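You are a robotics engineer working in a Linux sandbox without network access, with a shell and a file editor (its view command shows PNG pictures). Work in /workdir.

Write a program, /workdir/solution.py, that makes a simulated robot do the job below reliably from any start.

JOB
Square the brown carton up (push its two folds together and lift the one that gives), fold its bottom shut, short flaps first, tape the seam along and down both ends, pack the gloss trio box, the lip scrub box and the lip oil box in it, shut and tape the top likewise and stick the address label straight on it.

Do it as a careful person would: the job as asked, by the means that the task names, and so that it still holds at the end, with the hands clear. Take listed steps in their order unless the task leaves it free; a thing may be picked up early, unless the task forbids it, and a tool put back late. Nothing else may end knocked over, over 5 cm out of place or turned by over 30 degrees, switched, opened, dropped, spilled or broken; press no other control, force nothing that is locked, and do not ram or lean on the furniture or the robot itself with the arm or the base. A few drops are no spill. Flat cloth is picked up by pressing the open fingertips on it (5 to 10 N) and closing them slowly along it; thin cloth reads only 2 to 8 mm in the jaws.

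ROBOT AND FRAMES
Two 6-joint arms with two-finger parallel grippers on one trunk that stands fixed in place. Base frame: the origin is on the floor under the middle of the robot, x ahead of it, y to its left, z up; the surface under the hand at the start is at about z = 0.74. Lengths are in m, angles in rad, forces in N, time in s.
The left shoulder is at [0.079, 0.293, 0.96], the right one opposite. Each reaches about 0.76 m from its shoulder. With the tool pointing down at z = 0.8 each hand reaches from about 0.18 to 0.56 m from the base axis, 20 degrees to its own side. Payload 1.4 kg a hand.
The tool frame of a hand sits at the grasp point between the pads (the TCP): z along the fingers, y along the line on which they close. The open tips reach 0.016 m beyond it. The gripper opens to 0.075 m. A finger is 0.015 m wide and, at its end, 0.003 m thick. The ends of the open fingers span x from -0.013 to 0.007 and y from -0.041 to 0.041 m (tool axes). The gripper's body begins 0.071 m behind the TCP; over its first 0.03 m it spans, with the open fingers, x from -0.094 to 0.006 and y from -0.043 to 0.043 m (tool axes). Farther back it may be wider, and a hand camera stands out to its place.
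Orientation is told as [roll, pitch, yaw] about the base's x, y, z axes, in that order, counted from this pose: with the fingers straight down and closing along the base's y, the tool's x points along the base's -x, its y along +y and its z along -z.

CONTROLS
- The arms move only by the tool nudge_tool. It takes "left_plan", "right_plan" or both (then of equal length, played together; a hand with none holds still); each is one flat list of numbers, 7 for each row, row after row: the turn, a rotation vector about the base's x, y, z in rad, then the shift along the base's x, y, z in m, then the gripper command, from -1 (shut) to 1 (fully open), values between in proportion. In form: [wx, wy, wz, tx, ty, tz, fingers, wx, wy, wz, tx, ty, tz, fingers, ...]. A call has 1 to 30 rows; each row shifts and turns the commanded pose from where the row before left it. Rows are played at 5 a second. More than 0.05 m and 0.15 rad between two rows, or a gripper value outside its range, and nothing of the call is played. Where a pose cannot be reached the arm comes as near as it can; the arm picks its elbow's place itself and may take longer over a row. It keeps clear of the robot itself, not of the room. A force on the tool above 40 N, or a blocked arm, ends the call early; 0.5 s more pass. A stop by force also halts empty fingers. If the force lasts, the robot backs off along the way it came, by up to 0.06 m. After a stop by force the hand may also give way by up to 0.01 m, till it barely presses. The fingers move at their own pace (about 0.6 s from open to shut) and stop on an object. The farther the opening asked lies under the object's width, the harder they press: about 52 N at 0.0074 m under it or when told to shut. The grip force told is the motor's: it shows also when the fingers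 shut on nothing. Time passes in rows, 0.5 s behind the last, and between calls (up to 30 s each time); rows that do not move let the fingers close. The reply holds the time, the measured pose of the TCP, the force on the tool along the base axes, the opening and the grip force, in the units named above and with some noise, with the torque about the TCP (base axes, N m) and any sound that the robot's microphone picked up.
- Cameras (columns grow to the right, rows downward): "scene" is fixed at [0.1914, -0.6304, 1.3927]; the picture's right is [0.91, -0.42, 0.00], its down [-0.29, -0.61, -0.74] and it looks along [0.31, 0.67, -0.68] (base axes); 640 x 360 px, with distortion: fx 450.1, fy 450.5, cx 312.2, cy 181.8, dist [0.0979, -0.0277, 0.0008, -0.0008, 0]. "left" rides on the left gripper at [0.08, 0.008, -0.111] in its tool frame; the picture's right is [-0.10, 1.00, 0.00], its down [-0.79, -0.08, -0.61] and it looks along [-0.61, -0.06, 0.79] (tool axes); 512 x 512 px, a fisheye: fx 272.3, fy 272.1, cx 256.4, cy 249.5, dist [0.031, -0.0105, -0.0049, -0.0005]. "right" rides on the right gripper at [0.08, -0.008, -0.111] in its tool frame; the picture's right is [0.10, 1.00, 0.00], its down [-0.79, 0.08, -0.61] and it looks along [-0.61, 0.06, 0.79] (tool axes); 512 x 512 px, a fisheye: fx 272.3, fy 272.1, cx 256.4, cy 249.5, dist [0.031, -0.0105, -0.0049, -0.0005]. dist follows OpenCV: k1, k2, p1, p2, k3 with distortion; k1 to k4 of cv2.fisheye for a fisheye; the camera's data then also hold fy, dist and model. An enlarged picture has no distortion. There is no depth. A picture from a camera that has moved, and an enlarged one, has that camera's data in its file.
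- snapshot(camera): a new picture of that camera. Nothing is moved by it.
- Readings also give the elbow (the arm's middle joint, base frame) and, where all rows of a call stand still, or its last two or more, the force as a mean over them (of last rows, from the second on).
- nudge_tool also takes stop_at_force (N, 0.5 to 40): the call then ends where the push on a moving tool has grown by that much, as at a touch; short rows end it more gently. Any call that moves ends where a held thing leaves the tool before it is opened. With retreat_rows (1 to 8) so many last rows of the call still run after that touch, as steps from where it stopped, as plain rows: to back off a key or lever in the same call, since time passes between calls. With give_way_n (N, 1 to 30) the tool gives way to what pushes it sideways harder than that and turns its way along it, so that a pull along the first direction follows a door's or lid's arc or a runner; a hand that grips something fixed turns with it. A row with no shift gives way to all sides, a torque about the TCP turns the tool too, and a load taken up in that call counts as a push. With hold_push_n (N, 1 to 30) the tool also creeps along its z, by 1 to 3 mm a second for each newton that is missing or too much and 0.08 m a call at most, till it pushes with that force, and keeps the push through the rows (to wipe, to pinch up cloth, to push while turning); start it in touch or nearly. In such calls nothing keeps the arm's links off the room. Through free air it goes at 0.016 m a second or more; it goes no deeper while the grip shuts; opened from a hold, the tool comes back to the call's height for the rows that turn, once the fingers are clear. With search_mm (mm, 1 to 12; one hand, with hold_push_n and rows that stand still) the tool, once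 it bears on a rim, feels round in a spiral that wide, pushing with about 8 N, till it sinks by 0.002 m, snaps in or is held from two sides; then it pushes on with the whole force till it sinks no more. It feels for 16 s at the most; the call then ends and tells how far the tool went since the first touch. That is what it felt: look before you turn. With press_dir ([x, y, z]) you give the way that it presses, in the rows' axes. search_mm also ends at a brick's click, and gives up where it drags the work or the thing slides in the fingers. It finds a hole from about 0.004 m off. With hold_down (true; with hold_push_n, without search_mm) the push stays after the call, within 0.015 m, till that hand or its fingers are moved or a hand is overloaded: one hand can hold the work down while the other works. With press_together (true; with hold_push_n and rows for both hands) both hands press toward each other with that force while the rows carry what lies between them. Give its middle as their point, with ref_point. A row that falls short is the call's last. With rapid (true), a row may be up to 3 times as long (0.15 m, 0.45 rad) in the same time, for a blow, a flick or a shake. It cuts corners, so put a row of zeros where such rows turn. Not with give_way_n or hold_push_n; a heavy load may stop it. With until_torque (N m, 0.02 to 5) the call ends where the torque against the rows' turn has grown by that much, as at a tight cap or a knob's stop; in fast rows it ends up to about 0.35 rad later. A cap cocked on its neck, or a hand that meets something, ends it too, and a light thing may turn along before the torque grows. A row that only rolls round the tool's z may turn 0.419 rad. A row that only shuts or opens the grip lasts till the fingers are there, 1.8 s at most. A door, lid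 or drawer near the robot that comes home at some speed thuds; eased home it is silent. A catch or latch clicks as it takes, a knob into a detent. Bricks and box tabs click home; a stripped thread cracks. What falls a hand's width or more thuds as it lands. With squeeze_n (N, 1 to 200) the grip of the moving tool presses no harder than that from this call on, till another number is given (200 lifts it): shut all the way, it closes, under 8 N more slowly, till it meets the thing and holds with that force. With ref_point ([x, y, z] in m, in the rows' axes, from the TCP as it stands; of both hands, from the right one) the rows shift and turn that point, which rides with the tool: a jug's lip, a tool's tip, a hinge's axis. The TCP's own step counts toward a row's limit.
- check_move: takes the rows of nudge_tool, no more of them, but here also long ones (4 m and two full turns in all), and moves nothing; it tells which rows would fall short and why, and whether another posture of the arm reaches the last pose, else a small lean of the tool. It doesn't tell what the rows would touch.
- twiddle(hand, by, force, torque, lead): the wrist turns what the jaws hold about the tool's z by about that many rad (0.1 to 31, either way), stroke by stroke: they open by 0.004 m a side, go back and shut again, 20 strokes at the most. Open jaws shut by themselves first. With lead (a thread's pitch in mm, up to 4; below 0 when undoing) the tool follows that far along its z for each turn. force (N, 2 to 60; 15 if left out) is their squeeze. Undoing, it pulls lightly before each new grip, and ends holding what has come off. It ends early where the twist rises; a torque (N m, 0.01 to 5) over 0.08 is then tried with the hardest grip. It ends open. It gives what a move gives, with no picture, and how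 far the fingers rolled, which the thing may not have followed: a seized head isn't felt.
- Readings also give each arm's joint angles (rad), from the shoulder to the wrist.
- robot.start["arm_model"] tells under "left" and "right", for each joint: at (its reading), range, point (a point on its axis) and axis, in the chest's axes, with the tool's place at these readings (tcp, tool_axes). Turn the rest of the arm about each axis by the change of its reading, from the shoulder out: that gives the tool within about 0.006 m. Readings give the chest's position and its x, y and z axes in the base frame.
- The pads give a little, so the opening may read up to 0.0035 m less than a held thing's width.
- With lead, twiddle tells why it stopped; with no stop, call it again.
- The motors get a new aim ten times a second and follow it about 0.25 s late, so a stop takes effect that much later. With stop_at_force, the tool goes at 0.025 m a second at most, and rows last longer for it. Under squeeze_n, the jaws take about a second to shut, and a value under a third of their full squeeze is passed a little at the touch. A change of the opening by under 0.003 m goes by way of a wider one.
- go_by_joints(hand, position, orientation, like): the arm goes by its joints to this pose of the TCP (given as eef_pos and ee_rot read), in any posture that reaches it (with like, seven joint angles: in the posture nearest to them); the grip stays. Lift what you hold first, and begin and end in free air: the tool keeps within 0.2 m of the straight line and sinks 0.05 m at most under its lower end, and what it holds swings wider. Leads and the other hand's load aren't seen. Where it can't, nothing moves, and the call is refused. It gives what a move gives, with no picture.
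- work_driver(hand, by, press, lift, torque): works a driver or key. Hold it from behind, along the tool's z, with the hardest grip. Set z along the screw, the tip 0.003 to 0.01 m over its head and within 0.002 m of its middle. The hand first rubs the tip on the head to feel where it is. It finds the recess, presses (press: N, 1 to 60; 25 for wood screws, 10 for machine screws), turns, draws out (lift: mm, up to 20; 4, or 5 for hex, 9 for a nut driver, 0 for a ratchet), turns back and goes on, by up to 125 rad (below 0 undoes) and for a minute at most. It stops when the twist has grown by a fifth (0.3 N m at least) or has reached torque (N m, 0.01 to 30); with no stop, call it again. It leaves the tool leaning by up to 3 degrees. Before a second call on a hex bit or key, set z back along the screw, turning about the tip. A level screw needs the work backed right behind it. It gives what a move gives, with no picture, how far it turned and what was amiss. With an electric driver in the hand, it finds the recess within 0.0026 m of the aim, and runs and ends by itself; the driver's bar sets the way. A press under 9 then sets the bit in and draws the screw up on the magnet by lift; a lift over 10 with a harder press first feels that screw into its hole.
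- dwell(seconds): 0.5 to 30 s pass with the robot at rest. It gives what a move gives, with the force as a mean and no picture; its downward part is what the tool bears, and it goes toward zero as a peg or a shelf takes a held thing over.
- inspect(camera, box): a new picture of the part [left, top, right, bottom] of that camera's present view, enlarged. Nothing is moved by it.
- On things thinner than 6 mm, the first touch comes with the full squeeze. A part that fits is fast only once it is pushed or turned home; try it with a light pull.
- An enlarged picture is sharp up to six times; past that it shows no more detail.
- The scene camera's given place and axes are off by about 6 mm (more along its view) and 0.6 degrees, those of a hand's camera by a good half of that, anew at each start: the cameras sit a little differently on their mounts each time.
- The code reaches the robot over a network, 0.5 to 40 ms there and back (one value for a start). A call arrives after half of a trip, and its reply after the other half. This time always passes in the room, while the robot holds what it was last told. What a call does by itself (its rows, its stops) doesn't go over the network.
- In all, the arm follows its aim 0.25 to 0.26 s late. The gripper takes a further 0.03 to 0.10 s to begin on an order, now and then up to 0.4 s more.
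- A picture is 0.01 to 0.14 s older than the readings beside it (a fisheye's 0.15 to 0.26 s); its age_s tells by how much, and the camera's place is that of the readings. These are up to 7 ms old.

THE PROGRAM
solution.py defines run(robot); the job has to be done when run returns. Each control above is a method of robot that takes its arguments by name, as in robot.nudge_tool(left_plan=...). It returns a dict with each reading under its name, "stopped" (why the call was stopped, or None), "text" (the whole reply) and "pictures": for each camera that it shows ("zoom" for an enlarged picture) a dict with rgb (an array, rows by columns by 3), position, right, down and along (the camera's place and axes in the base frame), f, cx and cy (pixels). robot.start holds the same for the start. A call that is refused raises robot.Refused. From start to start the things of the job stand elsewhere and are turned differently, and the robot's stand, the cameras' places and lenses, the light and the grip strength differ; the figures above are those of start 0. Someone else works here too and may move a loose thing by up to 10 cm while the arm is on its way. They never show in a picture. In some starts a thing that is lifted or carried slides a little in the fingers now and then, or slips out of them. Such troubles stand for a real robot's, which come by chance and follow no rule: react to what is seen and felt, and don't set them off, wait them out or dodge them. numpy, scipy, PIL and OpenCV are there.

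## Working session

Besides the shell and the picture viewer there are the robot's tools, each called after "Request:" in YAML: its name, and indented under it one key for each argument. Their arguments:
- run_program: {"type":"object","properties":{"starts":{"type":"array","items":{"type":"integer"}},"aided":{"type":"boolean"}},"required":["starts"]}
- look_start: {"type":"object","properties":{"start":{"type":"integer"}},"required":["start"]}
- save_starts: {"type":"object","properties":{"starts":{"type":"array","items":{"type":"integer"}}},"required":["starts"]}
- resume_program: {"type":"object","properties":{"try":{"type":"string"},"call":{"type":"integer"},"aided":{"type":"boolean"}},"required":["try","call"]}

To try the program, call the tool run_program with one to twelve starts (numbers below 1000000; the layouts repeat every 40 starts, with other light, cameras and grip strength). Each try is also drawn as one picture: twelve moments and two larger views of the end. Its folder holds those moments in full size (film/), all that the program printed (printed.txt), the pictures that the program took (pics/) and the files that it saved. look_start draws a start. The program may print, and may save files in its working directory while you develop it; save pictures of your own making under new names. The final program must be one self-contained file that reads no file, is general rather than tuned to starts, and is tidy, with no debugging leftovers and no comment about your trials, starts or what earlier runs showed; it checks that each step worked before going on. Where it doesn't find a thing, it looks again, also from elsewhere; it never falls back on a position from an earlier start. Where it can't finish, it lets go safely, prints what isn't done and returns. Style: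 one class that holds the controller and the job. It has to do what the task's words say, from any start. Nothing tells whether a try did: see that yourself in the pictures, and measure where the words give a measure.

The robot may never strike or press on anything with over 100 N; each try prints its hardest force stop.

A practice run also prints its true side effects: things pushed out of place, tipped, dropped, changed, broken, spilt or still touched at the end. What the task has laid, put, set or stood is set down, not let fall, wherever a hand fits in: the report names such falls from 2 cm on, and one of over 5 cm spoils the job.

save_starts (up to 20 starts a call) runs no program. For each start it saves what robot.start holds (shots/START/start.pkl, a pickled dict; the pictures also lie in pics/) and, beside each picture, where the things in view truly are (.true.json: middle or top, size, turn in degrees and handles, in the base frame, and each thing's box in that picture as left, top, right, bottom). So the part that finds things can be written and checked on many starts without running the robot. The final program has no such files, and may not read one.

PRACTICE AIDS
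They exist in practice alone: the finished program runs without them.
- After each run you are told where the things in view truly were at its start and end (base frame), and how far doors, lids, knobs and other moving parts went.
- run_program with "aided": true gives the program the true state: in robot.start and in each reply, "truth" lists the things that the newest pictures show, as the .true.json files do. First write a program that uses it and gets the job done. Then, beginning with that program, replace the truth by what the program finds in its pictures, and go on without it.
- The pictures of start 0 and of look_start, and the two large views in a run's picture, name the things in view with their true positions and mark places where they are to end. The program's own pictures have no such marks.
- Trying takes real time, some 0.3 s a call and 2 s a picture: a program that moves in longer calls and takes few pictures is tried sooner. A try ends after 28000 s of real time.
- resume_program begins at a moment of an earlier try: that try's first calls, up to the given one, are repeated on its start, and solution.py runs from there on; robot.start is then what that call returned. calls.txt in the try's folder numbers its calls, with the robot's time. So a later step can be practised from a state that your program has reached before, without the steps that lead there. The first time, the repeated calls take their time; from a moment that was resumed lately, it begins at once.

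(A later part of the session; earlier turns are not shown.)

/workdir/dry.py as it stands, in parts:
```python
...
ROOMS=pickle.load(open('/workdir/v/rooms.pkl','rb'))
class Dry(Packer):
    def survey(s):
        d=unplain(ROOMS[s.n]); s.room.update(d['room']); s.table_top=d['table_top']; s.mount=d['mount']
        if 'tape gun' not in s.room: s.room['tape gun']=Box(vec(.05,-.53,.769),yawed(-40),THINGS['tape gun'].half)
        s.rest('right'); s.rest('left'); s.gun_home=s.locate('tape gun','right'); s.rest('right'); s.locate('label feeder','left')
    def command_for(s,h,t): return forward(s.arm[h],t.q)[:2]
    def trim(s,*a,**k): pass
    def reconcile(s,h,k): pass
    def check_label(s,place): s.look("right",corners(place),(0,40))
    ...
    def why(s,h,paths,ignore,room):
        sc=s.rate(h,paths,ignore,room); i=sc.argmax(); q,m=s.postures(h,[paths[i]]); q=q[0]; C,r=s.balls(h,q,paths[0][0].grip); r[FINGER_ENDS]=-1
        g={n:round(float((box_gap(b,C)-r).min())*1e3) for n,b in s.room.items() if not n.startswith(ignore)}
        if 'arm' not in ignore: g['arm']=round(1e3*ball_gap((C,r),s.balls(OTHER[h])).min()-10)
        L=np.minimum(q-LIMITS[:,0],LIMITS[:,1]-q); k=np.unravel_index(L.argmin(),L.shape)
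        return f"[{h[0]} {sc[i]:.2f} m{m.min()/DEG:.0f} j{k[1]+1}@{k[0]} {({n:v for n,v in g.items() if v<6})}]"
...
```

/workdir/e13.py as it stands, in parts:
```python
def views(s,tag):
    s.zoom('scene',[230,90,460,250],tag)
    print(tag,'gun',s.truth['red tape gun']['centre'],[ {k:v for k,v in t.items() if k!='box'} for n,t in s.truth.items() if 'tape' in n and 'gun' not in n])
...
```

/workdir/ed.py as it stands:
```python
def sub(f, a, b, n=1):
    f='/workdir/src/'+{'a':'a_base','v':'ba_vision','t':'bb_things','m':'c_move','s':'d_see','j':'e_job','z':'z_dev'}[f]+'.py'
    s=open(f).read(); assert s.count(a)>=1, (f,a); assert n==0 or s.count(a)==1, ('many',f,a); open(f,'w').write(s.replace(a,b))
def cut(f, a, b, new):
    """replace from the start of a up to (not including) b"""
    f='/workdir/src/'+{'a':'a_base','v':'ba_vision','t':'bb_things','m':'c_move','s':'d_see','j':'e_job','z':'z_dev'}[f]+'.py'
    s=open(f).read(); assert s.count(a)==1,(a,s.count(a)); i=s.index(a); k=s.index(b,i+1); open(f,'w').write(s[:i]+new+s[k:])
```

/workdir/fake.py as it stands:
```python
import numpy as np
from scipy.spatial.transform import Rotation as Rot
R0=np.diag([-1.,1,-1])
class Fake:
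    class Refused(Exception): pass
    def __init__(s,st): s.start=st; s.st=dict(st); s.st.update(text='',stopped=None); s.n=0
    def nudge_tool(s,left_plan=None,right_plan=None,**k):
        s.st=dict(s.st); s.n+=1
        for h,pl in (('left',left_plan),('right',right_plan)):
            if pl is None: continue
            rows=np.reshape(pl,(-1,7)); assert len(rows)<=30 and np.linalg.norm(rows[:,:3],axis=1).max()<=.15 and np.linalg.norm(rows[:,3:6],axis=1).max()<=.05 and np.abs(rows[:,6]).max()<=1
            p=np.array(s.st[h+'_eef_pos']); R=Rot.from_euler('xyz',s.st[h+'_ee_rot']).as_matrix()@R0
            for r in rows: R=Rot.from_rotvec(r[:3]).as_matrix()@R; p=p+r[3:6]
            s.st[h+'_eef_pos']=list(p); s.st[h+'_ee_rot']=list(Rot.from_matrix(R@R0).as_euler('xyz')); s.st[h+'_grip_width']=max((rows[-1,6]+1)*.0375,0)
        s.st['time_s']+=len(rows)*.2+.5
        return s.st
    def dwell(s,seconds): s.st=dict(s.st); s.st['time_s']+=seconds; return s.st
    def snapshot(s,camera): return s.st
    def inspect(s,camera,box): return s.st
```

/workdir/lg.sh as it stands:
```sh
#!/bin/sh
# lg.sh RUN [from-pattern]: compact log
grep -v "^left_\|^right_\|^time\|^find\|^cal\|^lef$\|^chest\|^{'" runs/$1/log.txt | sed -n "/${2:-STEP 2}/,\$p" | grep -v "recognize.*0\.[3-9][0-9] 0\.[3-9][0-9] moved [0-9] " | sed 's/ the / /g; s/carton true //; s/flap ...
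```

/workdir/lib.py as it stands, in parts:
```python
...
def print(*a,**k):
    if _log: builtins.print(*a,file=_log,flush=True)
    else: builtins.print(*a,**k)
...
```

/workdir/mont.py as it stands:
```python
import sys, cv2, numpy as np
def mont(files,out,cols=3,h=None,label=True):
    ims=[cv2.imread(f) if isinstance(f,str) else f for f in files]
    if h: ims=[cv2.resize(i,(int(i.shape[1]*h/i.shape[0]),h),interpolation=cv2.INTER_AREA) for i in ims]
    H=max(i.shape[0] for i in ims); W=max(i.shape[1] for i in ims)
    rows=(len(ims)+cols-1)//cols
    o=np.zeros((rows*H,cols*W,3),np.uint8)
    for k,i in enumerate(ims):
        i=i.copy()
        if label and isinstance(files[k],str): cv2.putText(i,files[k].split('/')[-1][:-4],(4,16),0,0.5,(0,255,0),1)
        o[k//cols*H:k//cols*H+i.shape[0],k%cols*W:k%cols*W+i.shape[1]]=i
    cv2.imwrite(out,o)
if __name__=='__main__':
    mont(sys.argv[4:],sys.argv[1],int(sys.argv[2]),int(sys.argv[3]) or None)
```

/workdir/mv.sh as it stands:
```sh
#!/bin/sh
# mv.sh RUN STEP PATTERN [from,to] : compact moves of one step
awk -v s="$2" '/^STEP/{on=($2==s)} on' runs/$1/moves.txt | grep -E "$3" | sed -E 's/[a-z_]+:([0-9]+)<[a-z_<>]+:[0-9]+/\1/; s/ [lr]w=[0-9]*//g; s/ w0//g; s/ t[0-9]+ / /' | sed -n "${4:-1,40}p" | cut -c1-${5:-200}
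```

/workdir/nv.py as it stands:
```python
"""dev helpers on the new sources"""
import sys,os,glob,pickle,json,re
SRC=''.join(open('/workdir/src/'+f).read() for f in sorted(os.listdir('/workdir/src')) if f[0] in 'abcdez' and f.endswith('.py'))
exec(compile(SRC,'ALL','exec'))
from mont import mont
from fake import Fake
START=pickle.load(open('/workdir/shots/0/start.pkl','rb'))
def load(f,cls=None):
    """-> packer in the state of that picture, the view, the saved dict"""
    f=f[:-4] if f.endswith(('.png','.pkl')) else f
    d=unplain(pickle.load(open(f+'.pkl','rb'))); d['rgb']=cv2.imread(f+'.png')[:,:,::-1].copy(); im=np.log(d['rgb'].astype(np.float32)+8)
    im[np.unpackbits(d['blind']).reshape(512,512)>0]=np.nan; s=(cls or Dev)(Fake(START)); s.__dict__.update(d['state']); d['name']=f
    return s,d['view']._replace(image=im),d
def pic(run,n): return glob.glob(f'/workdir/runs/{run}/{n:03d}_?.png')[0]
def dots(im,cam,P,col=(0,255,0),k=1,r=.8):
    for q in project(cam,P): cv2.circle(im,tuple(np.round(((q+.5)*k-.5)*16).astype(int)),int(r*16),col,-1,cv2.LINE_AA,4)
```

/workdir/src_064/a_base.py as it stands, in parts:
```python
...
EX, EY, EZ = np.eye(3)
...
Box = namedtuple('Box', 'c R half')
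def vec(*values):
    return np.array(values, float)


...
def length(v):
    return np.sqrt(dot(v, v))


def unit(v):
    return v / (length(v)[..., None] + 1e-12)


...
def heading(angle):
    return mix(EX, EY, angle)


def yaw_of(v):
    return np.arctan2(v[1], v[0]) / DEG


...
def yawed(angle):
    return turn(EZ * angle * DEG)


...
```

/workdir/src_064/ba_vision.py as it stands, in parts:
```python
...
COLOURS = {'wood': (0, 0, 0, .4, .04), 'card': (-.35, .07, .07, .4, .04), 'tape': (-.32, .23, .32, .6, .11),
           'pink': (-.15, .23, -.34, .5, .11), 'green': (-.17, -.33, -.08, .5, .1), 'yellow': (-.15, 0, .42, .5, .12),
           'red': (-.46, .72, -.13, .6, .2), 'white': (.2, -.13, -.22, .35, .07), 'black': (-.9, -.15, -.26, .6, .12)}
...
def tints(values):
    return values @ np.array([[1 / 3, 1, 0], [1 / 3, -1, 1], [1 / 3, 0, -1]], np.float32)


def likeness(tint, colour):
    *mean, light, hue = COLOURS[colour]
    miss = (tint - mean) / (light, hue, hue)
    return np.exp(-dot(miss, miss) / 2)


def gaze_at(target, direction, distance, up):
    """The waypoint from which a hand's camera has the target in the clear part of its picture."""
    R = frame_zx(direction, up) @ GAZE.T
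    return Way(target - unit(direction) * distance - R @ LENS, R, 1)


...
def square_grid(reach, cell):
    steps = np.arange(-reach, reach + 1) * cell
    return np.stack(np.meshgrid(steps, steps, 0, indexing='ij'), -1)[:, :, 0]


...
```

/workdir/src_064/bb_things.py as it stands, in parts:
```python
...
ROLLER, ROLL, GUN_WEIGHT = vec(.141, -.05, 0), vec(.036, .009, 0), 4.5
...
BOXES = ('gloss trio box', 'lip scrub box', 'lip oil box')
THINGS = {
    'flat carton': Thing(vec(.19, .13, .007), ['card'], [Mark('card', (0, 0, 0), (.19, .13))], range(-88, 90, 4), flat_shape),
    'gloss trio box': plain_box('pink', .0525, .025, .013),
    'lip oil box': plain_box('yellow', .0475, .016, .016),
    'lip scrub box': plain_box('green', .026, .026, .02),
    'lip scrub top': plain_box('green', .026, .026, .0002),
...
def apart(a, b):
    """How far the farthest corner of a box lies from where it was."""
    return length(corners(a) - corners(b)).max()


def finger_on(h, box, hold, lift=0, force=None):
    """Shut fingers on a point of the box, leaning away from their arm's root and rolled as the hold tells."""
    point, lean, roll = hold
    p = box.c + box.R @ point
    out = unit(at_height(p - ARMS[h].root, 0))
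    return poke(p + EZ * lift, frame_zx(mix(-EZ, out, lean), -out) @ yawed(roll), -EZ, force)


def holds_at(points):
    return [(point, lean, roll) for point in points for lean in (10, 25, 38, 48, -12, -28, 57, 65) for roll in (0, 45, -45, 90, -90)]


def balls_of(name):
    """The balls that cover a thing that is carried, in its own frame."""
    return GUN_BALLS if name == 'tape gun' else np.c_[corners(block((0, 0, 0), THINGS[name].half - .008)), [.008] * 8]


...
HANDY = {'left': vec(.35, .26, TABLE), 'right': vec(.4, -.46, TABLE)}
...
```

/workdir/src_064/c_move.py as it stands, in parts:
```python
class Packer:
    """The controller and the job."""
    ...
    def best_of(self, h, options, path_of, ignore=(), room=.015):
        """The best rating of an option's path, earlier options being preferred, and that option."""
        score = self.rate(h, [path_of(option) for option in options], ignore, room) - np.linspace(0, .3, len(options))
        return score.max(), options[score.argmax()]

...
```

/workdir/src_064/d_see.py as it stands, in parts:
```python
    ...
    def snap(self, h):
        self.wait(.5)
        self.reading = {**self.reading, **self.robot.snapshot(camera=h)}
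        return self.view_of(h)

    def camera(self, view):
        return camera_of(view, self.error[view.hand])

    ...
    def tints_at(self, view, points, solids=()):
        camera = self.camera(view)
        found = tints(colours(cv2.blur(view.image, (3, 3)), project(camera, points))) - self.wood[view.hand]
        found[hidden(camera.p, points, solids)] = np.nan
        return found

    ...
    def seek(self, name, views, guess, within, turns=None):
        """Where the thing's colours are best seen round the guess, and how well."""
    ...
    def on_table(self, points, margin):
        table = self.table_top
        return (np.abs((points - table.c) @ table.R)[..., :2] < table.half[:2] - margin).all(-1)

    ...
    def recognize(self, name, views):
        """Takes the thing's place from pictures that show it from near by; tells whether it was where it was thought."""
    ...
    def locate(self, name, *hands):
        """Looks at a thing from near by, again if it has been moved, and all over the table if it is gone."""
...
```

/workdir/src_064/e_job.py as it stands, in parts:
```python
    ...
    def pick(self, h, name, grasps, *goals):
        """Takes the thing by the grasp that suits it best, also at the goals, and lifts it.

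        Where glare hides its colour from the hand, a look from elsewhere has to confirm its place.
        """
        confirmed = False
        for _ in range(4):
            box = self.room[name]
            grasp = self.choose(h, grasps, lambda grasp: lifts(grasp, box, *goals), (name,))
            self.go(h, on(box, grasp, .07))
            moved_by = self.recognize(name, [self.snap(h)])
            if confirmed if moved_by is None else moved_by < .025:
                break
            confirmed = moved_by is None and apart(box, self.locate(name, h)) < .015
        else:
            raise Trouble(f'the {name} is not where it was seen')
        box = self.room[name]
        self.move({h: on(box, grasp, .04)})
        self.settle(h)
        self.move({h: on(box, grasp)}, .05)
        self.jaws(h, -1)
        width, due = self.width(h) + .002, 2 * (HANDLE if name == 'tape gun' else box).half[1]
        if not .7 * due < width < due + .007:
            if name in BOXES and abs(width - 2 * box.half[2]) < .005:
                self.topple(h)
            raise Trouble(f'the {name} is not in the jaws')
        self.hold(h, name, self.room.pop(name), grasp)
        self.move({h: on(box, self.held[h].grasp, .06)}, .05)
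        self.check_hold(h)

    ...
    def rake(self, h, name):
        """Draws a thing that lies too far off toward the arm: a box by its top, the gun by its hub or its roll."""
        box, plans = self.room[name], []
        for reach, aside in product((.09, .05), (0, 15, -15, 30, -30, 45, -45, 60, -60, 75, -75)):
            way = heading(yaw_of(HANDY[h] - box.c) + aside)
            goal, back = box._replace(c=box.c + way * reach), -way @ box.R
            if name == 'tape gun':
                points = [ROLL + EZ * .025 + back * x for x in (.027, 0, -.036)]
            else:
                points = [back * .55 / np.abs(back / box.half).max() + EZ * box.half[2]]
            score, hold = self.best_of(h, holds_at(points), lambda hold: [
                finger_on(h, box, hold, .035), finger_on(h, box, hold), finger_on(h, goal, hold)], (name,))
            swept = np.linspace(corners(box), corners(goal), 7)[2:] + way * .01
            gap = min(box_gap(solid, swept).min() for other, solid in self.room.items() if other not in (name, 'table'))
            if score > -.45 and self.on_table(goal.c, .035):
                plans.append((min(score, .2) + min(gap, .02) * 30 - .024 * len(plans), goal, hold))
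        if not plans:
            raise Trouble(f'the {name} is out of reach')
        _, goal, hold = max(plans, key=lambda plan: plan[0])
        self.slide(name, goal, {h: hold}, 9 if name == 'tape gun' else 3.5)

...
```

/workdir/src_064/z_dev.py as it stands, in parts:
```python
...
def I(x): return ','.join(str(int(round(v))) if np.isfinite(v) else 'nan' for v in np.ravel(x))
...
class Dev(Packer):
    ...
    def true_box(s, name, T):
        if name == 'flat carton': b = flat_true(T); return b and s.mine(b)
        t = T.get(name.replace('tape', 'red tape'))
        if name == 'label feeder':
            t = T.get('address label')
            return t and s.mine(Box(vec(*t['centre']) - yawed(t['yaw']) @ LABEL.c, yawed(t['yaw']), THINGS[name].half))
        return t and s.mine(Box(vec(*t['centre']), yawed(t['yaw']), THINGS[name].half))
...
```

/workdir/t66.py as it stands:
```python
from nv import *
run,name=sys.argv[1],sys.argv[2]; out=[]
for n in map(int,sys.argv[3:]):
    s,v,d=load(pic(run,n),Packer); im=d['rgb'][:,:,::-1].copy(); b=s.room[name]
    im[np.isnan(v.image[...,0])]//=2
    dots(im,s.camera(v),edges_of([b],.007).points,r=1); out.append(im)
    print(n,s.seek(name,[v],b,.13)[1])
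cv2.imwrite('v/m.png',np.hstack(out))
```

```bash
cd /workdir; grep -n "COLOURS =" -B1 -A4 src/ba_vision.py; cat > t70.py <<'E'
from nv import *
run='064_start446'
L=[load(pic(run,n),Packer) for n in range(1,31)]
s=L[-1][0]; views=[x[1] for x in L]
print(s.table_top.c,yaw_of(s.table_top.R[:,0]),s.wood)
g=Box(vec(.05,-.506,.769),yawed(-24),THINGS['tape gun'].half)
print(s.on_table(g.c,0),(g.c-s.table_top.c)@s.table_top.R)
guess = Box(s.table_top.c + EZ * .029, np.eye(3), g.half)
b,sc=s.seek('tape gun',views,guess,.7); print(b.c,sc)
for n in (8,29,30):
    b,sc=s.seek('tape gun',[views[n-1]],g,.1); print(n,b.c,yaw_of(b.R[:,0]),sc, s.tints_at(views[n-1],b.c+np.array([[.036+.02,.009,.026],[.036-.02,.009,.026],[-.09,-.017,.015]])@b.R.T).round(2).tolist())
for n,v in enumerate(views):
    t=s.tints_at(v,g.c+np.array([[.036,.009,.026]])@g.R.T,[s.room['trunk']])[0]
    if np.isfinite(t[0]): print(n+1,v.hand,t,unit(s.camera(v).p-g.c)[2]**4)
E
python3 t70.py
```

```text
16-# Brightness, red over green and green over blue against the table's wood, and the spread of brightness and hue.
17:COLOURS = {'wood': (0, 0, 0, .4, .04), 'card': (-.35, .07, .07, .4, .04), 'tape': (-.32, .23, .32, .6, .11),
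18-           'pink': (-.15, .23, -.34, .5, .11), 'green': (-.17, -.33, -.08, .5, .1), 'yellow': (-.15, 0, .42, .5, .12),
19-           'red': (-.46, .72, -.13, .6, .2), 'white': (.2, -.13, -.22, .35, .07), 'black': (-.9, -.15, -.26, .6, .12)}
20-
21-
[ 0.4521 -0.328   0.74  ] -42.0 {'left': array([4.9   , 0.1633, 0.2991]), 'right': array([4.842 , 0.1328, 0.242 ])}
True [-0.1797 -0.4013  0.029 ]
[ 0.0565 -0.5014  0.769 ] 0.23587127029895782
8 [ 0.05   -0.5727  0.769 ] 126.0 0.1526787392795086 [[nan, nan, nan], [nan, nan, nan], [nan, nan, nan]]
29 [ 0.0856 -0.586   0.769 ] -126.0 0.14720792695879936 [[nan, nan, nan], [nan, nan, nan], [nan, nan, nan]]
30 [ 0.0589 -0.5016  0.769 ] -24.0 0.24884862452745438 [[-0.12, 0.57, -0.21], [-0.01, 0.45, -0.21], [0.06, 0.37, -0.23]]
8 right [ 0.0104  0.4189 -0.2141] 0.6893019857278697
30 right [-0.0065  0.4618 -0.2138] 0.9372652952134094
```

```bash
cd /workdir; grep -h "arrive.*hold_beside_seam" runs/063_start*/moves.txt | sed 's/.* l:\([^ ]*\) .* \(q[^ ]*\).*/\1 \2/' | tr '\n' ';'; echo; grep -h "arrive.*hold_taped" runs/064_start*/moves.txt | sed 's/.* l:\([^ ]*\) .* \(q[^ ]*\).*/\1 \2/' | tr '\n' ';'; echo; ./lg.sh 064_start449 "STEP 9" 170 | head -24;  ./mv.sh 064_start449 9 slide 1,16 150; ./lg.sh 064_start448 "STEP 10" 170 | head -8
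```

```text
475,-121,968 q-39,52,41,46,108,-11;476,-119,963 q-39,51,45,43,105,-16;466,-129,893 q-43,55,51,38,99,-12;479,4,967 q-26,45,50,61,116,-23;476,-1,895 q-27,64,30,75,114,-20;478,-4,894 q-27,64,30,74,114,-22;477,-8,970 q-28,33,74,37,116,-1;479,-11,898 q-27,47,64,46,116,-24;476,-86,968 q-36,43,57,40,111,-8;482,-85,892 q-34,59,42,52,113,-31;476,-6,968 q-29,31,75,35,115,-2;470,-12,896 q-29,65,28,76,114,-20;480,3,966 q-27,33,74,37,117,-1;484,-3,894 q-26,48,64,45,116,-24;453,-69,969 q-36,34,72,33,111,-9;449,-69,893 q-34,46,66,40,112,-33;481,-1,969 q-26,45,50,61,117,-23;477,-3,897 q-27,64,30,75,115,-19;484,-5,969 q-27,34,72,37,116,-2;494,-4,895 q-25,52,55,50,116,-23;481,7,969 q-26,32,75,36,117,-1;479,2,898 q-26,65,27,76,115,-20;480,-55,969 q-33,40,62,38,114,-5;475,-73,894 q-33,57,47,50,114,-30;
482,-9,970 q-29,50,38,67,116,4;478,-3,968 q-29,47,45,63,115,3;483,-3,897 q-28,46,63,46,115,3;497,-136,961 q-33,63,31,41,131,-10;478,-124,889 q-36,60,46,38,120,-7;479,-53,964 q-33,58,27,68,113,-2;479,-49,899 q-33,52,52,49,114,-1;468,-72,966 q-34,42,59,42,121,-5;413,-71,968 q-39,37,62,51,110,-7;482,-11,968 q-29,54,33,68,116,3;473,-4,896 q-29,46,64,45,115,3;486,-43,962 q-32,61,21,73,114,0;491,-49,899 q-32,52,54,46,115,-1;489,-57,965 q-30,50,46,49,123,-2;485,-62,894 q-33,57,44,52,114,-1;502,-13,971 q-28,56,29,68,117,6;465,-7,888 q-30,64,30,75,115,10;484,8,896 q-26,47,62,48,117,8;487,-55,989 q-33,59,20,71,113,-1;494,-2,972 q-28,45,48,59,112,-3;486,-54,893 q-33,54,51,48,112,-3;489,-24,975 q-30,58,22,73,115,2;485,-24,893 q-30,50,56,49,115,2;
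S9 514 t1038
  #84 recognize lip scrub box 0.52 0.29 moved 8 err 4,5 2.7 at 707,55 -172 locate:1216
  #85 recognize lip scrub box 0.52 0.41 moved 92 err -3,4 -1.0 at 700,54 -176 locate:1216
  #87 recognize lip scrub box 0.35 0.29 moved 82 err -11,8 -3.8 at 692,59 -178 locate:1216
  #88 recognize lip scrub box 0.52 0.42 moved 17 err 3,3 -0.1 at 707,54 -175 locate:1216
  #89 recognize lip scrub box 0.54 0.43 moved 91 err -3,1 -0.8 at 700,52 -175 locate:1216
  #91 recognize lip scrub box 0.43 0.37 moved 83 err -2,4 0.2 at 701,56 -174 locate:1216
  #93 recognize lip scrub box 0.40 0.46 moved 86 err -8,1 -1.1 at 695,54 -176 locate:1216
TROUBLE T lip scrub box does not come within reach ['<lambda>:2168', 'pack:2089', 'fetch:1488']
  #96 392,13,793 u1,-100,0 skew -2 1,-1,-12,-15/90,90,90,90 | guess off 3,1,3 0,0,0 | fit 0.57/6 err 6,1,3 0,0,0 -0 0,-1,0,0 work:2208
  #97 recognize lip scrub box 0.40 0.32 moved 80 err -3,9 1.3 at 701,62 -173 locate:1216
  #98 recognize lip scrub box 0.49 0.45 moved 10 err -1,0 -0.7 at 702,53 -175 locate:1216
  #99 recognize lip scrub box 0.59 0.43 moved 86 err -1,4 -1.2 at 702,58 -176 locate:1216
  #101 recognize lip scrub box 0.36 0.35 moved 79 err 1,9 4.5 at 704,65 -171 locate:1216
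  #102 recognize lip scrub box 0.52 0.46 moved 11 err 0,0 0.1 at 703,57 -176 locate:1216
  #103 recognize lip scrub box 0.49 0.43 moved 90 err -3,-1 -1.0 at 700,56 -176 locate:1216
  #105 recognize lip scrub box 0.56 0.36 moved 88 err -2,-1 -0.6 at 701,58 -176 locate:1216
  #107 recognize lip scrub box 0.56 0.37 moved 51 err -1,2 -0.2 at 702,61 -176 locate:1216
TROUBLE T lip scrub box does not come within reach ['<lambda>:2168', 'pack:2089', 'fetch:1488']
  #110 392,13,793 u1,-100,0 skew -2 1,-1,-12,-15/90,90,90,90 | guess off 6,1,3 0,0,0 | fit 0.58/6 err 2,0,3 0,0,0 -1 -1,1,0,1 work:2208
  #111 recognize lip scrub box 0.37 0.34 moved 89 err -1,1 -0.1 at 702,60 -176 locate:1216
  #113 recognize lip scrub box 0.45 0.39 moved 83 err -10,2 -0.2 at 693,62 -176 locate:1216
  #115 recognize lip scrub box 0.45 0.39 moved 97 err 1,3 -0.1 at 703,63 -176 locate:1216
stopped 719 rake:1457<shift_box:1463<fetch:1487 stopped in row 8 (left hand): arm was blocked; commanded pose 
520 985 l:701,45,825 lag0,0,3 F1,0,1 off26/2 q-17,70,48,15,93,-87 btf=-12 bw=92 bbf=90 rbf=90 lbf=90
521 1430 l:697,48,780 lag5,-3,7 F1,0,4 off59/6 q-17,74,50,11,93,-87 bw=92 btf=-12 bbf=90 rbf=90 lbf=90
522 1432 l:677,92,768 lag13,-5,20 F6,-2,-2 off6/0 q-14,67,66,4,93,-87 bw=92 btf=-12 bbf=90 rbf=90 lbf=90 fbf=90
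523 1432 l:659,135,754 lag20,-5,34 F8,-2,-5 off17/2 q-10,63,77,-2,93,-86 bw=92 btf=-12 bbf=90 rbf=90 lbf=90 fbf=90
524 1435 l:677,133,830 lag1,-3,3 F-1,0,-3 off28/3 q-10,55,76,1,93,-86 btf=-12 bw=92 bbf=90 rbf=90 lbf=90
531 985 l:692,33,830 lag-1,3,0 F-5,3,0 off15/2 q-26,75,31,26,88,43 btf=-12 bw=92 bbf=90 rbf=90 lbf=90
532 1430 l:687,34,783 lag5,2,7 F-2,2,5 off62/7 q-26,77,38,18,88,43 bw=92 btf=-12 bbf=90 rbf=90 lbf=90
533 1432 l:689,80,784 lag3,1,6 F8,-4,0 off16/3 q-22,71,51,12,88,43 bw=92 btf=-12 bbf=90 rbf=90 lbf=90
534 1432 l:672,134,756 lag22,-10,35 F9,-4,-2 off20/3 q-18,68,59,11,88,42 bw=92 btf=-12 bbf=90 rbf=90 lbf=90 fbf=90
535 1435 l:691,125,828 lag2,-1,7 F-1,0,-4 off34/3 q-18,63,56,14,88,42 btf=-12 bw=92 bbf=90 rbf=90 lbf=90
543 985 l:699,45,827 lag2,-1,1 F-2,1,2 off36/4 q-17,69,49,15,93,-87 btf=-12 bw=92 bbf=90 rbf=90 lbf=90
544 1430 l:699,48,780 lag3,-4,8 F-8,2,6 off59/6 q-17,74,49,10,93,-87 bw=92 btf=-12 bbf=90 rbf=90 lbf=90
545 1432 l:687,88,782 lag2,-1,5 F8,-3,1 off20/3 q-14,67,64,3,93,-87 bw=92 btf=-12 bbf=90 rbf=90 lbf=90
546 1432 l:655,132,754 lag23,-2,34 F8,-2,-2 off18/2 q-10,62,78,-2,94,-86 bw=92 btf=-12 bbf=90 rbf=90 lbf=90 fbf=90
547 1435 l:677,134,828 lag1,-4,5 F0,-1,-4 off30/3 q-10,56,76,1,93,-86 btf=-12 bw=92 bbf=90 rbf=90 lbf=90
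554 985 l:691,35,832 lag1,0,-2 F-8,4,1 off23/2 q-26,75,31,27,87,43 btf=-12 bw=92 bbf=90 rbf=90 lbf=90
S10 544 t1133
  #86 recognize lip oil box 0.42 0.33 moved 51 err -1,-50 -0.1 at 258,95 -91 pick:1368
TROUBLE T left hand finds no room for its work ['<lambda>:2168', 'pack:2089', 'fetch:1487', 'shift_box:1471', 'pick:1366', 'choose:901']
  #88 356,-11,793 u1,-100,0 skew -1 1,0,-14,-13/90,90,90,90 | guess off 7,-1,4 0,0,0 | fit 0.60/6 err 7,-2,4 0,0,0 -0 -1,-1,0,-1 work:2208
  #89 recognize lip oil box 0.65 0.72 moved 52 err -1,2 0.2 at 259,146 -91 locate:1216
  #91 recognize lip oil box 0.42 0.33 moved 49 err -1,-49 -0.1 at 259,96 -91 pick:1368
TROUBLE T left hand finds no room for its work ['<lambda>:2168', 'pack:2089', 'fetch:1487', 'shift_box:1471', 'pick:1366', 'choose:901']
  #93 356,-11,793 u1,-100,0 skew -1 1,0,-14,-13/90,90,90,90 | guess off 7,-2,4 0,0,0 | fit 0.58/6 err 4,0,4 0,0,0 0 -1,1,0,1 work:2208
```

```bash
cd /workdir; sed -n '/^def inverse/,/^def jacobian/p' src/a_base.py | head -40; grep -n "^LIMITS\|^STIFFNESS\|^FRICTION\|^TIP" src/a_base.py; cat > t71.py <<'E'
import glob,re,numpy as np
for f in sorted(glob.glob('runs/06[0-4]*/moves.txt')):
    cur=[]; k=0
    for l in open(f):
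        if '<rake' in l and 'slide' in l and ' l:' in l: cur.append(l)
        elif cur:
            g=lambda l,p: np.array(eval(re.search(p+r'([-\d,]+)',l)[1]))
            q=g(cur[0],' q'); p0=g(cur[0],' l:'); p1=g(cur[-1],' l:'); k+=1
            if k<4: print(f[5:17],p0,'r',round(np.hypot(p0[0]-60,p0[1]-300)),'q',q,'lean',180-q[1]-q[2]-q[3],'lagz',[int(g(l,'lag')[2]) for l in cur[:-1]],'Fz',[int(g(l,' F')[2]) for l in cur[:-1]])
            cur=[]
E
python3 t71.py; python3 t66.py 064_start448 "lip oil box" 89 91
```

```text
def inverse(arm, p, R):
    """Joint angles for a pose, and their least distance from a limit (below 0: out of reach)."""
    x, y, z = np.moveaxis(arm.R.T @ R, -1, 0)
    knuckle = (p - arm.root) @ arm.R - HAND * z - HAND_OFFSET * x
    q1 = np.arctan2(knuckle[..., 1], knuckle[..., 0])
    c, s = np.cos(q1)[..., None], np.sin(q1)[..., None]
    out, side = c * EX + s * EY, c * EY - s * EX
    link = np.arctan2(-z[..., 2], dot(z, out)) + np.pi / 2
    r, t = dot(knuckle, out) - SHOULDER - WRIST * np.sin(link), knuckle[..., 2] - WRIST * np.cos(link)
    stretch = (r * r + t * t - UPPER_ARM ** 2 - FOREARM ** 2) / (2 * UPPER_ARM * FOREARM)
    bend = np.arccos(np.clip(stretch, -1, 1))
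    q2 = np.arctan2(r, t) - np.arctan2(FOREARM * np.sin(bend), UPPER_ARM + FOREARM * np.cos(bend))
    q3 = bend + ELBOW_BEND
    up = np.sin(link)[..., None] * EZ - np.cos(link)[..., None] * out
    q = np.stack([q1, q2, q3, link - q2 - q3, np.arccos(np.clip(dot(z, side), -1, 1)),
                  np.arctan2(dot(y, up), -dot(x, up))], -1)
    return q, np.minimum(q - LIMITS[:, 0], LIMITS[:, 1] - q).min(-1) - np.maximum(stretch - 1, 0)


def jacobian(arm, q):
118:LIMITS = np.array([[-140, 140], [-88, 118], [14, 175], [-88, 88], [2, 178], [-118, 118]]) * DEG
119:STIFFNESS = vec(80, 80, 80, 10, 10, 10)
120:FRICTION = vec(.42, 1.05, 1, 1.15, .9, .78) * DEG
121:TIP = vec(0, 0, .016)
061_start364 [613  79 781] r 596 q [-26  67  51  40  88  86] lean 22 lagz [7, 5, 5] Fz [7, 0, 1]
061_start364 [560 146 781] r 523 q [-22  62  58  53  89  85] lean 7 lagz [7, 5, 5] Fz [6, 0, 0]
061_start371 [546   9 787] r 566 q [-31  69  42  45  90  -1] lean 24 lagz [2, 0, 1] Fz [7, 0, 0]
062_start419 [596 201 778] r 545 q [ -6  69  45  59  91 -85] lean 7 lagz [10, 7, 7] Fz [8, 1, 1]
062_start421 [682 297 777] r 622 q [ 0 70 47 27 90  0] lean 36 lagz [5, 4, 4] Fz [7, 0, 1]
062_start423 [485  45 778] r 496 q [-37  54  72  47  89  85] lean 7 lagz [10, 8, 8] Fz [4, -1, -2]
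062_start423 [259 170 784] r 238 q [-22   7 147  19  91 -80] lean 7 lagz [4, 4, 5] Fz [2, 0, 0]
062_start423 [263 167 782] r 243 q [-23   8 146  19  91 -80] lean 7 lagz [6, 5, 6] Fz [3, 0, 1]
062_start424 [608  43 782] r 605 q [-29  69  47  41  89  86] lean 23 lagz [6, 4, 4] Fz [6, 1, 0]
063_start403 [188 144 833] r 202 q [-48 -21 157  17  91  -1] lean 27 lagz [-49, -48, -48] Fz [0, 0, 0]
063_start434 [646  49 788] r 637 q [-23  82  20  42  90   0] lean 36 lagz [3, 0, 0] Fz [11, 2, 3]
063_start439 [617 203 783] r 565 q [-10  67  46  43  90   0] lean 24 lagz [0, -2, -2] Fz [7, 1, 1]
064_start443 [191 123 785] r 220 q [-52  44 106  61  90   1] lean -31 lagz [-2, -1, -1] Fz [9, 4, 3]
064_start443 [174 233 784] r 132 q [-29  30 131  47  89   1] lean -28 lagz [-1, -1, 0] Fz [6, 5, 4]
064_start449 [697  48 780] r 685 q [-17  74  50  11  93 -87] lean 45 lagz [7, 20, 34] Fz [4, -2, -5]
064_start449 [687  34 783] r 681 q [-26  77  38  18  88  43] lean 47 lagz [7, 6, 35] Fz [5, 0, -2]
064_start449 [699  48 780] r 687 q [-17  74  49  10  93 -87] lean 47 lagz [8, 5, 34] Fz [6, 1, -2]
064_start451 [545  20 782] r 560 q [-30  68  46  44  90   0] lean 22 lagz [1, -2, -1] Fz [12, 0, 1]
89 0.6469549834728241
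91 0.4213191196322441
```

View /workdir/v/m.png

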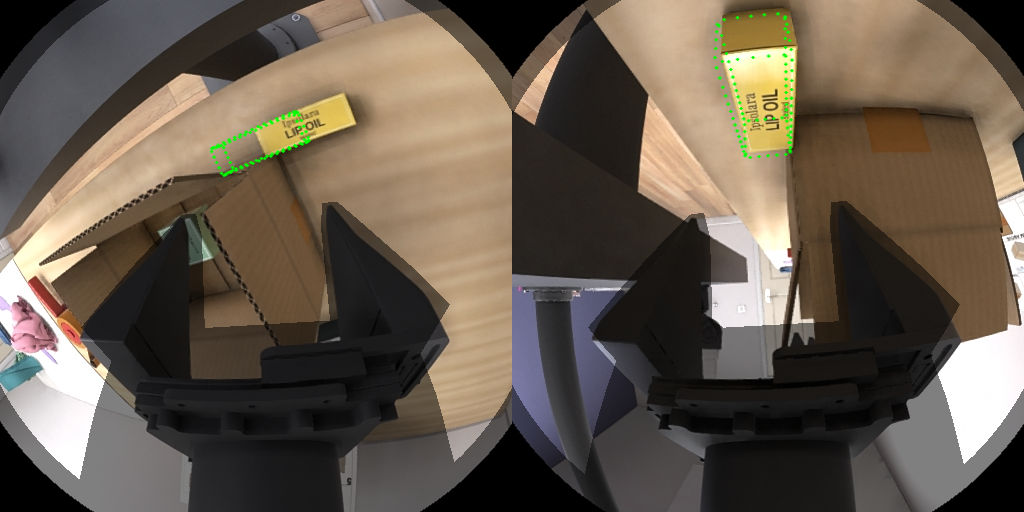

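```bash
cd /workdir; cat > t72.py <<'E'
from nv import *
import importlib.util
s,v,d=load(pic('064_start449',84),Packer); name='lip scrub box'; box=s.room[name]; h='left'
print({k:I(b.c*1e3) for k,b in s.room.items() if 'box' in k})
src=open('dry.py').read(); exec(src[src.index('class Dry'):src.index('V=os')])
for aside in (0,-30,-45,30):
    way = heading(yaw_of(HANDY[h] - box.c) + aside); goal, back = box._replace(c=box.c + way * .09), -way @ box.R
    for lean in (38,48,57):
      for roll in (0,):
        hold=(back * .55 / np.abs(back / box.half).max() + EZ * box.half[2],lean,roll)
        print(aside,lean,roll,Dry.why(s,h,[[finger_on(h, box, hold, .035), finger_on(h, box, hold), finger_on(h, goal, hold)]],(name,),.015))
E
python3 t72.py; cat > t73.py <<'E'
from nv import *
R={n:[] for n in BOXES+('tape gun',)}
for f in sorted(glob.glob('runs/06[234]_*/*_?.pkl')):
    d=pickle.load(open(f,'rb'))
    if not re.match('pick|locate',d['where']): continue
    s,v,d=load(f); 
    for n in R:
        if n in s.room and n.replace('tape','red tape') in d['fresh']:
            b=s.true_box(n,d['fresh']); 
            if length(b.c-s.room[n].c)>.012 or length(b.c-s.camera(v).p)>.33: continue
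            b=s.room[n]; m=THINGS[n].marks[0]; P=b.c+(square_grid(3,.2).reshape(-1,3)*vec(*m.half,0)+m.middle)@b.R.T
            t=s.tints_at(v,P,[x for k,x in s.room.items() if k.startswith(('carton','label f','trunk'))])
            if np.isfinite(t[:,0]).mean()>.8: t=np.nanmedian(t,0); R[n].append((likeness(t,m.colour),*t,f[5:-4]))
pickle.dump(R,open('v/tints.pkl','wb'))
for n,r in R.items():
    r.sort(); print(n,len(r),np.percentile([x[:4] for x in r],(5,50,95),axis=0).round(2).tolist())
    for x in r[:30:3]: print('   ',np.round(x[:4],2),x[4])
E
timeout 500 python3 t73.py; grep -n "def cut_out" -A8 src/ba_vision.py; sed -n '/def see_packed/,$p' src/d_see.py
```

```text
{'lip scrub box': '704,51,760', 'lip oil box': '590,140,756'}
0 38 0 [l -1.36 m-27 j3@0 {'carton wall 2': 4}]
0 48 0 [l -0.37 m-7 j3@0 {'carton wall 1': -1, 'carton wall 2': -1}]
0 57 0 [l -0.29 m30 j3@0 {'carton wall 1': -3, 'carton upper short flap 1': 2, 'carton wall 2': -3, 'carton upper long flap 2': -4}]
-30 38 0 [l -1.24 m-25 j3@0 {}]
-30 48 0 [l -0.26 m-5 j3@0 {}]
-30 57 0 [l 0.58 m34 j3@0 {}]
-45 38 0 [l -1.15 m-23 j3@0 {}]
-45 48 0 [l -0.17 m-3 j3@0 {}]
-45 57 0 [l -0.19 m36 j3@0 {'lip oil box': -3}]
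30 38 0 [l -1.27 m-25 j3@0 {'carton wall 1': 2, 'carton upper short flap 1': 5, 'carton wall 2': -7, 'carton upper long flap 2': -6}]
30 48 0 [l -0.29 m-6 j3@0 {'carton wall 1': -6, 'carton wall 2': -14}]
30 57 0 [l -1.14 m33 j3@0 {'lip oil box': 3, 'carton wall 1': -8, 'carton upper short flap 1': -3, 'carton wall 2': -17, 'carton upper long flap 2': -16}]
gloss trio box 170 [[0.82, -0.36, 0.22, -0.36], [0.93, -0.12, 0.26, -0.35], [0.99, 0.07, 0.28, -0.32]]
    [ 0.14  0.25  0.04 -0.28] 063_start435/027_l
    [ 0.38  0.07  0.09 -0.29] 062_start422/065_l
    [ 0.81 -0.38  0.28 -0.34] 063_start437/027_l
    [ 0.83  0.15  0.22 -0.35] 064_start445/033_l
    [ 0.85 -0.37  0.27 -0.34] 063_start435/065_l
    [ 0.86 -0.35  0.27 -0.34] 064_start440/074_l
    [ 0.87 -0.36  0.26 -0.33] 062_start417/065_l
    [ 0.87  0.07  0.25 -0.36] 062_start420/029_l
    [ 0.88 -0.36  0.26 -0.32] 064_start453/029_l
    [ 0.89 -0.33  0.27 -0.34] 064_start455/028_l
lip scrub box 190 [[0.77, -0.49, -0.38, -0.09], [0.92, -0.19, -0.35, -0.07], [0.99, -0.04, -0.33, -0.05]]
    [ 0.64 -0.6  -0.35 -0.04] 064_start455/074_l
    [ 0.68 -0.57 -0.32 -0.05] 063_start437/077_l
    [ 0.74 -0.53 -0.33 -0.05] 063_start436/074_l
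    [ 0.76 -0.49 -0.34 -0.05] 062_start424/069_l
    [ 0.78  0.03 -0.28 -0.11] 064_start448/076_l
    [ 0.8  -0.4  -0.38 -0.07] 063_start435/073_l
    [ 0.81 -0.38 -0.37 -0.05] 063_start432/086_l
    [ 0.83 -0.23 -0.38 -0.05] 063_start436/075_l
    [ 0.83 -0.33 -0.38 -0.06] 063_start430/068_l
    [ 0.84 -0.22 -0.39 -0.06] 062_start417/073_l
lip oil box 319 [[0.0, -0.46, -0.07, 0.0], [0.73, -0.2, 0.01, 0.48], [0.98, 0.2, 0.03, 0.56]]
    [ 0.    0.2  -0.06 -0.04] 062_start423/066_l
    [ 0.    0.27 -0.09 -0.01] 063_start432/045_l
    [ 0.    0.2  -0.08 -0.01] 063_start432/080_l
    [ 0.    0.19 -0.07 -0.  ] 063_start432/078_l
    [ 0.    0.22 -0.08 -0.  ] 063_start432/065_l
    [ 0.    0.22 -0.07  0.  ] 063_start432/113_l
    [ 0.    0.16 -0.07  0.  ] 063_start432/069_l
    [ 0.    0.18 -0.07  0.01] 063_start432/111_l
    [ 0.    0.17 -0.07  0.01] 063_start432/056_l
    [ 0.    0.11 -0.07  0.01] 063_start432/104_l
tape gun 189 [[0.7, -0.89, 0.6, -0.2], [0.91, -0.57, 0.74, -0.17], [0.97, -0.35, 0.84, -0.15]]
    [ 0.12 -0.05  0.35 -0.23] 063_start403/187_r
    [ 0.57 -0.99  0.84 -0.13] 063_start403/139_r
    [ 0.68 -0.62  0.89 -0.13] 062_start418/140_r
    [ 0.7  -0.96  0.71 -0.17] 063_start434/099_r
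    [ 0.7  -0.92  0.66 -0.17] 062_start418/132_r
    [ 0.71 -0.94  0.76 -0.15] 062_start418/098_r
    [ 0.73 -0.89  0.79 -0.15] 064_start468/130_r
    [ 0.73 -0.5   0.57 -0.19] 064_start453/093_r
    [ 0.73 -0.88  0.66 -0.17] 062_start419/047_r
    [ 0.75 -0.87  0.67 -0.18] 063_start437/049_r
200:def cut_out(image, wood, names):
201-    """The picture with an even bright ground in place of all that has none of these colours."""
202-    tint = tints(cv2.blur(image, (3, 3))) - wood
203-    mask = np.clip(3 * sum(likeness(tint, name) for name in names) - .6, 0, 1).astype(np.float32)
204-    mask = cv2.morphologyEx(np.nan_to_num(mask), cv2.MORPH_CLOSE, np.ones((7, 7)))[..., None]
205-    return mask * image + (1 - mask) * np.float32(wood[0] + .2)
206-
207-
208-def fit_edges(images, cameras, model, spreads, reach, rng, wobble):
    def see_packed(self, name):
        """How far a box lies beside its place in the carton, as far as that matters; None if its colour is not seen there."""
        c, R, _, _ = self.carton
        points = c + square_grid(20, .005) * (1, .7, 0) @ R.T
        for side in (0, -1, 1):
            view = self.look('left', points[::8, ::8].reshape(-1, 3), (0, 25), side=EZ + R[:, 1] * side)
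            if np.nansum(likeness(self.tints_at(view, points, panels(self.carton).values()), THINGS[name].colours[0])) > 25:
                break
        else:
            return None
        if name != 'lip scrub box':
            return np.zeros(3)
        place = stowed(self.carton, name)
        top, score = self.seek('lip scrub top', [view], place._replace(c=place.c + EZ * place.half[2]), .03, range(-15, 16, 5))
        top, fit = self.fit_thing('lip scrub top', top, [view], .004, 14, WOBBLE / 20)
        _, carton, (camera,) = self.fit_carton(self.carton, [view], 1, 3)
        middle = camera.p + camera.R @ ((top.c - fit.cameras[0].p) @ fit.cameras[0].R)
        return (middle - stowed(carton, name).c) * (1, 1, 0) * (score > .2)
```

```bash
cd /workdir; cat > t74.py <<'E'
from nv import *
R=pickle.load(open('v/tints.pkl','rb'))
for n,r in R.items():
    r.sort(); out=[]
    for x in r[:40:2]+r[40::12]:
        s,v,d=load('runs/'+x[4]); t=s.true_box(n,d['fresh']); m=Packer.recognize(s,n,[v])
        out.append('-' if m is None else str(round(1e3*length((s.room[n].c-t.c)[:2]))))
        out[-1]+=f'/{s.score*100:.0f}'
    print(n,*out)
E
export OMP_NUM_THREADS=1; (timeout 280 python3 t74.py > v/a.txt 2>&1 &) ; sleep 4; python3 - <<'E'
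from ed import *
sub('v',"'yellow': (-.15, 0, .42, .5, .12)","'yellow': (-.2, 0, .47, .5, .12)")
sub('v',"'red': (-.46, .72, -.13, .6, .2), 'white': (.2, -.13, -.22, .35, .07), 'black': (-.9, -.15, -.26, .6, .12)}\n","""'red': (-.5, .74, -.15, .6, .2), 'white': (.2, -.13, -.22, .35, .07), 'black': (-.9, -.15, -.26, .6, .12)}
# What glare makes of the glossy ones.
GLARING = {'red': (0, .38, -.22, .35, .08), 'pink': (.2, .06, -.28, .35, .05), 'yellow': (.2, -.075, .03, .25, .04)}
""")
cut('v','def likeness(','def gaze_at','''def likeness(tint, colour):
    shades = np.linspace(COLOURS[colour], GLARING[colour], 4) if colour in GLARING else [COLOURS[colour]]
    misses = [length((tint - mean) / (light, hue, hue)) for *mean, light, hue in shades]
    return np.exp(-np.min(misses, 0) ** 2 / 2)


''')
sub('j',"""            moved_by = self.recognize(name, [self.snap(h)])
            if confirmed if moved_by is None else moved_by < .025:
                break
            confirmed = moved_by is None and apart(box, self.locate(name, h)) < .015
""","""            moved_by = 0 if confirmed else self.recognize(name, [self.snap(h)])
            if moved_by is not None and moved_by < .025:
                break
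            confirmed = apart(box, self.locate(name, h)) < .015
""")
sub('j',"Where glare hides its colour from the hand, a look from elsewhere has to confirm its place.","Where the hand does not see it at its place, a look from elsewhere has to confirm that place.")
sub('j',"points = [ROLL + EZ * .025 + back * x for x in (.027, 0, -.036)]\n            else","holds = holds_at([ROLL + EZ * .025 + back * x for x in (.027, 0, -.036)])\n            else")
sub('j',"points = [back * .55 / np.abs(back / box.half).max() + EZ * box.half[2]]\n            score, hold = self.best_of(h, holds_at(points), ","holds = holds_at([back * .55 / np.abs(back / box.half).max() + EZ * box.half[2]], 30)\n            score, hold = self.best_of(h, holds, ")
cut('t','def holds_at(','def balls_of','''def holds_at(points, rolled_up_to=90):
    """The holds for fingertips on these points; rolled fingers that lean far do not touch with their pads."""
    return [(point, lean, roll) for point in points for lean in (10, 25, 38, 48, -12, -28, 53, 58, 65)
            for roll in (0, 45, -45, 90, -90) if lean < rolled_up_to or not roll]


''')
E
timeout 280 python3 t74.py > v/b.txt 2>&1; cat v/a.txt v/b.txt; python3 t70.py | sed -n 3p
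```

```text
gloss trio box -/13 -/22 -/21 3/58 2/56 6/65 2/64 1/58 1/68 2/64 4/65 6/63 2/64 4/62 3/64 4/67 2/69 6/61 2/63 1/72 6/66 2/69 3/68 5/51 3/69 3/71 1/67 7/69 8/64 5/70 5/70
lip scrub box 9/48 6/51 3/54 3/54 3/58 7/60 5/50 1/48 3/61 5/59 1/52 6/54 3/53 3/58 2/54 4/62 4/59 4/62 7/52 3/57 4/58 3/58 3/58 3/60 2/54 2/67 2/75 4/67 9/53 2/59 5/51 4/53 5/48
lip oil box -/24 -/21 -/20 -/19 -/22 -/19 -/20 -/20 -/21 -/21 -/20 -/20 -/18 -/21 -/19 -/20 9/24 -/21 -/22 2/42 1/37 3/41 1/42 1/46 1/45 4/48 7/35 5/56 1/31 4/47 1/53 5/59 2/46 6/57 4/29 2/51 2/45 7/34 6/42 4/35 5/55 6/47 6/43 1/43
tape gun 5/34 2/38 2/50 1/59 0/54 10/40 3/44 0/43 3/45 5/45 5/46 3/45 6/50 3/44 1/61 5/46 3/47 3/50 3/67 9/43 3/51 3/54 4/62 3/65 5/66 8/46 2/52 2/63 2/53 3/62 2/56 6/54 2/53
gloss trio box 1/45 12/34 -/20 3/59 2/58 6/68 2/65 1/61 1/70 2/66 4/68 6/65 2/65 4/65 3/69 2/71 2/72 6/66 2/66 1/74 5/71 1/73 3/72 5/62 3/72 3/75 1/72 7/73 7/67 5/73 5/73
lip scrub box 9/48 6/51 3/54 3/54 3/58 7/60 5/50 1/48 3/61 5/59 1/52 6/54 3/53 3/58 2/54 4/62 4/59 4/62 7/52 3/57 4/58 3/58 3/58 3/60 2/54 2/67 2/75 4/67 9/53 2/59 5/51 4/53 5/48
lip oil box -/24 2/34 3/37 3/37 2/37 3/40 3/38 3/39 2/42 4/41 2/37 2/42 3/42 2/42 4/42 4/37 5/37 5/46 1/29 2/60 1/46 3/56 2/57 1/59 1/58 4/60 7/47 5/71 1/49 4/59 1/64 5/72 2/57 6/70 4/51 2/66 3/61 7/48 6/47 4/38 5/57 6/52 5/47 1/46
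tape gun 5/73 2/74 3/56 1/63 0/57 11/46 3/50 1/48 3/50 4/50 5/49 3/51 6/53 3/65 1/67 5/52 3/50 2/56 3/72 9/49 3/57 3/57 4/66 3/75 5/75 8/53 2/60 2/70 2/61 3/75 2/65 6/61 1/56
[ 0.0565 -0.5014  0.769 ] 0.6585195064544678
```

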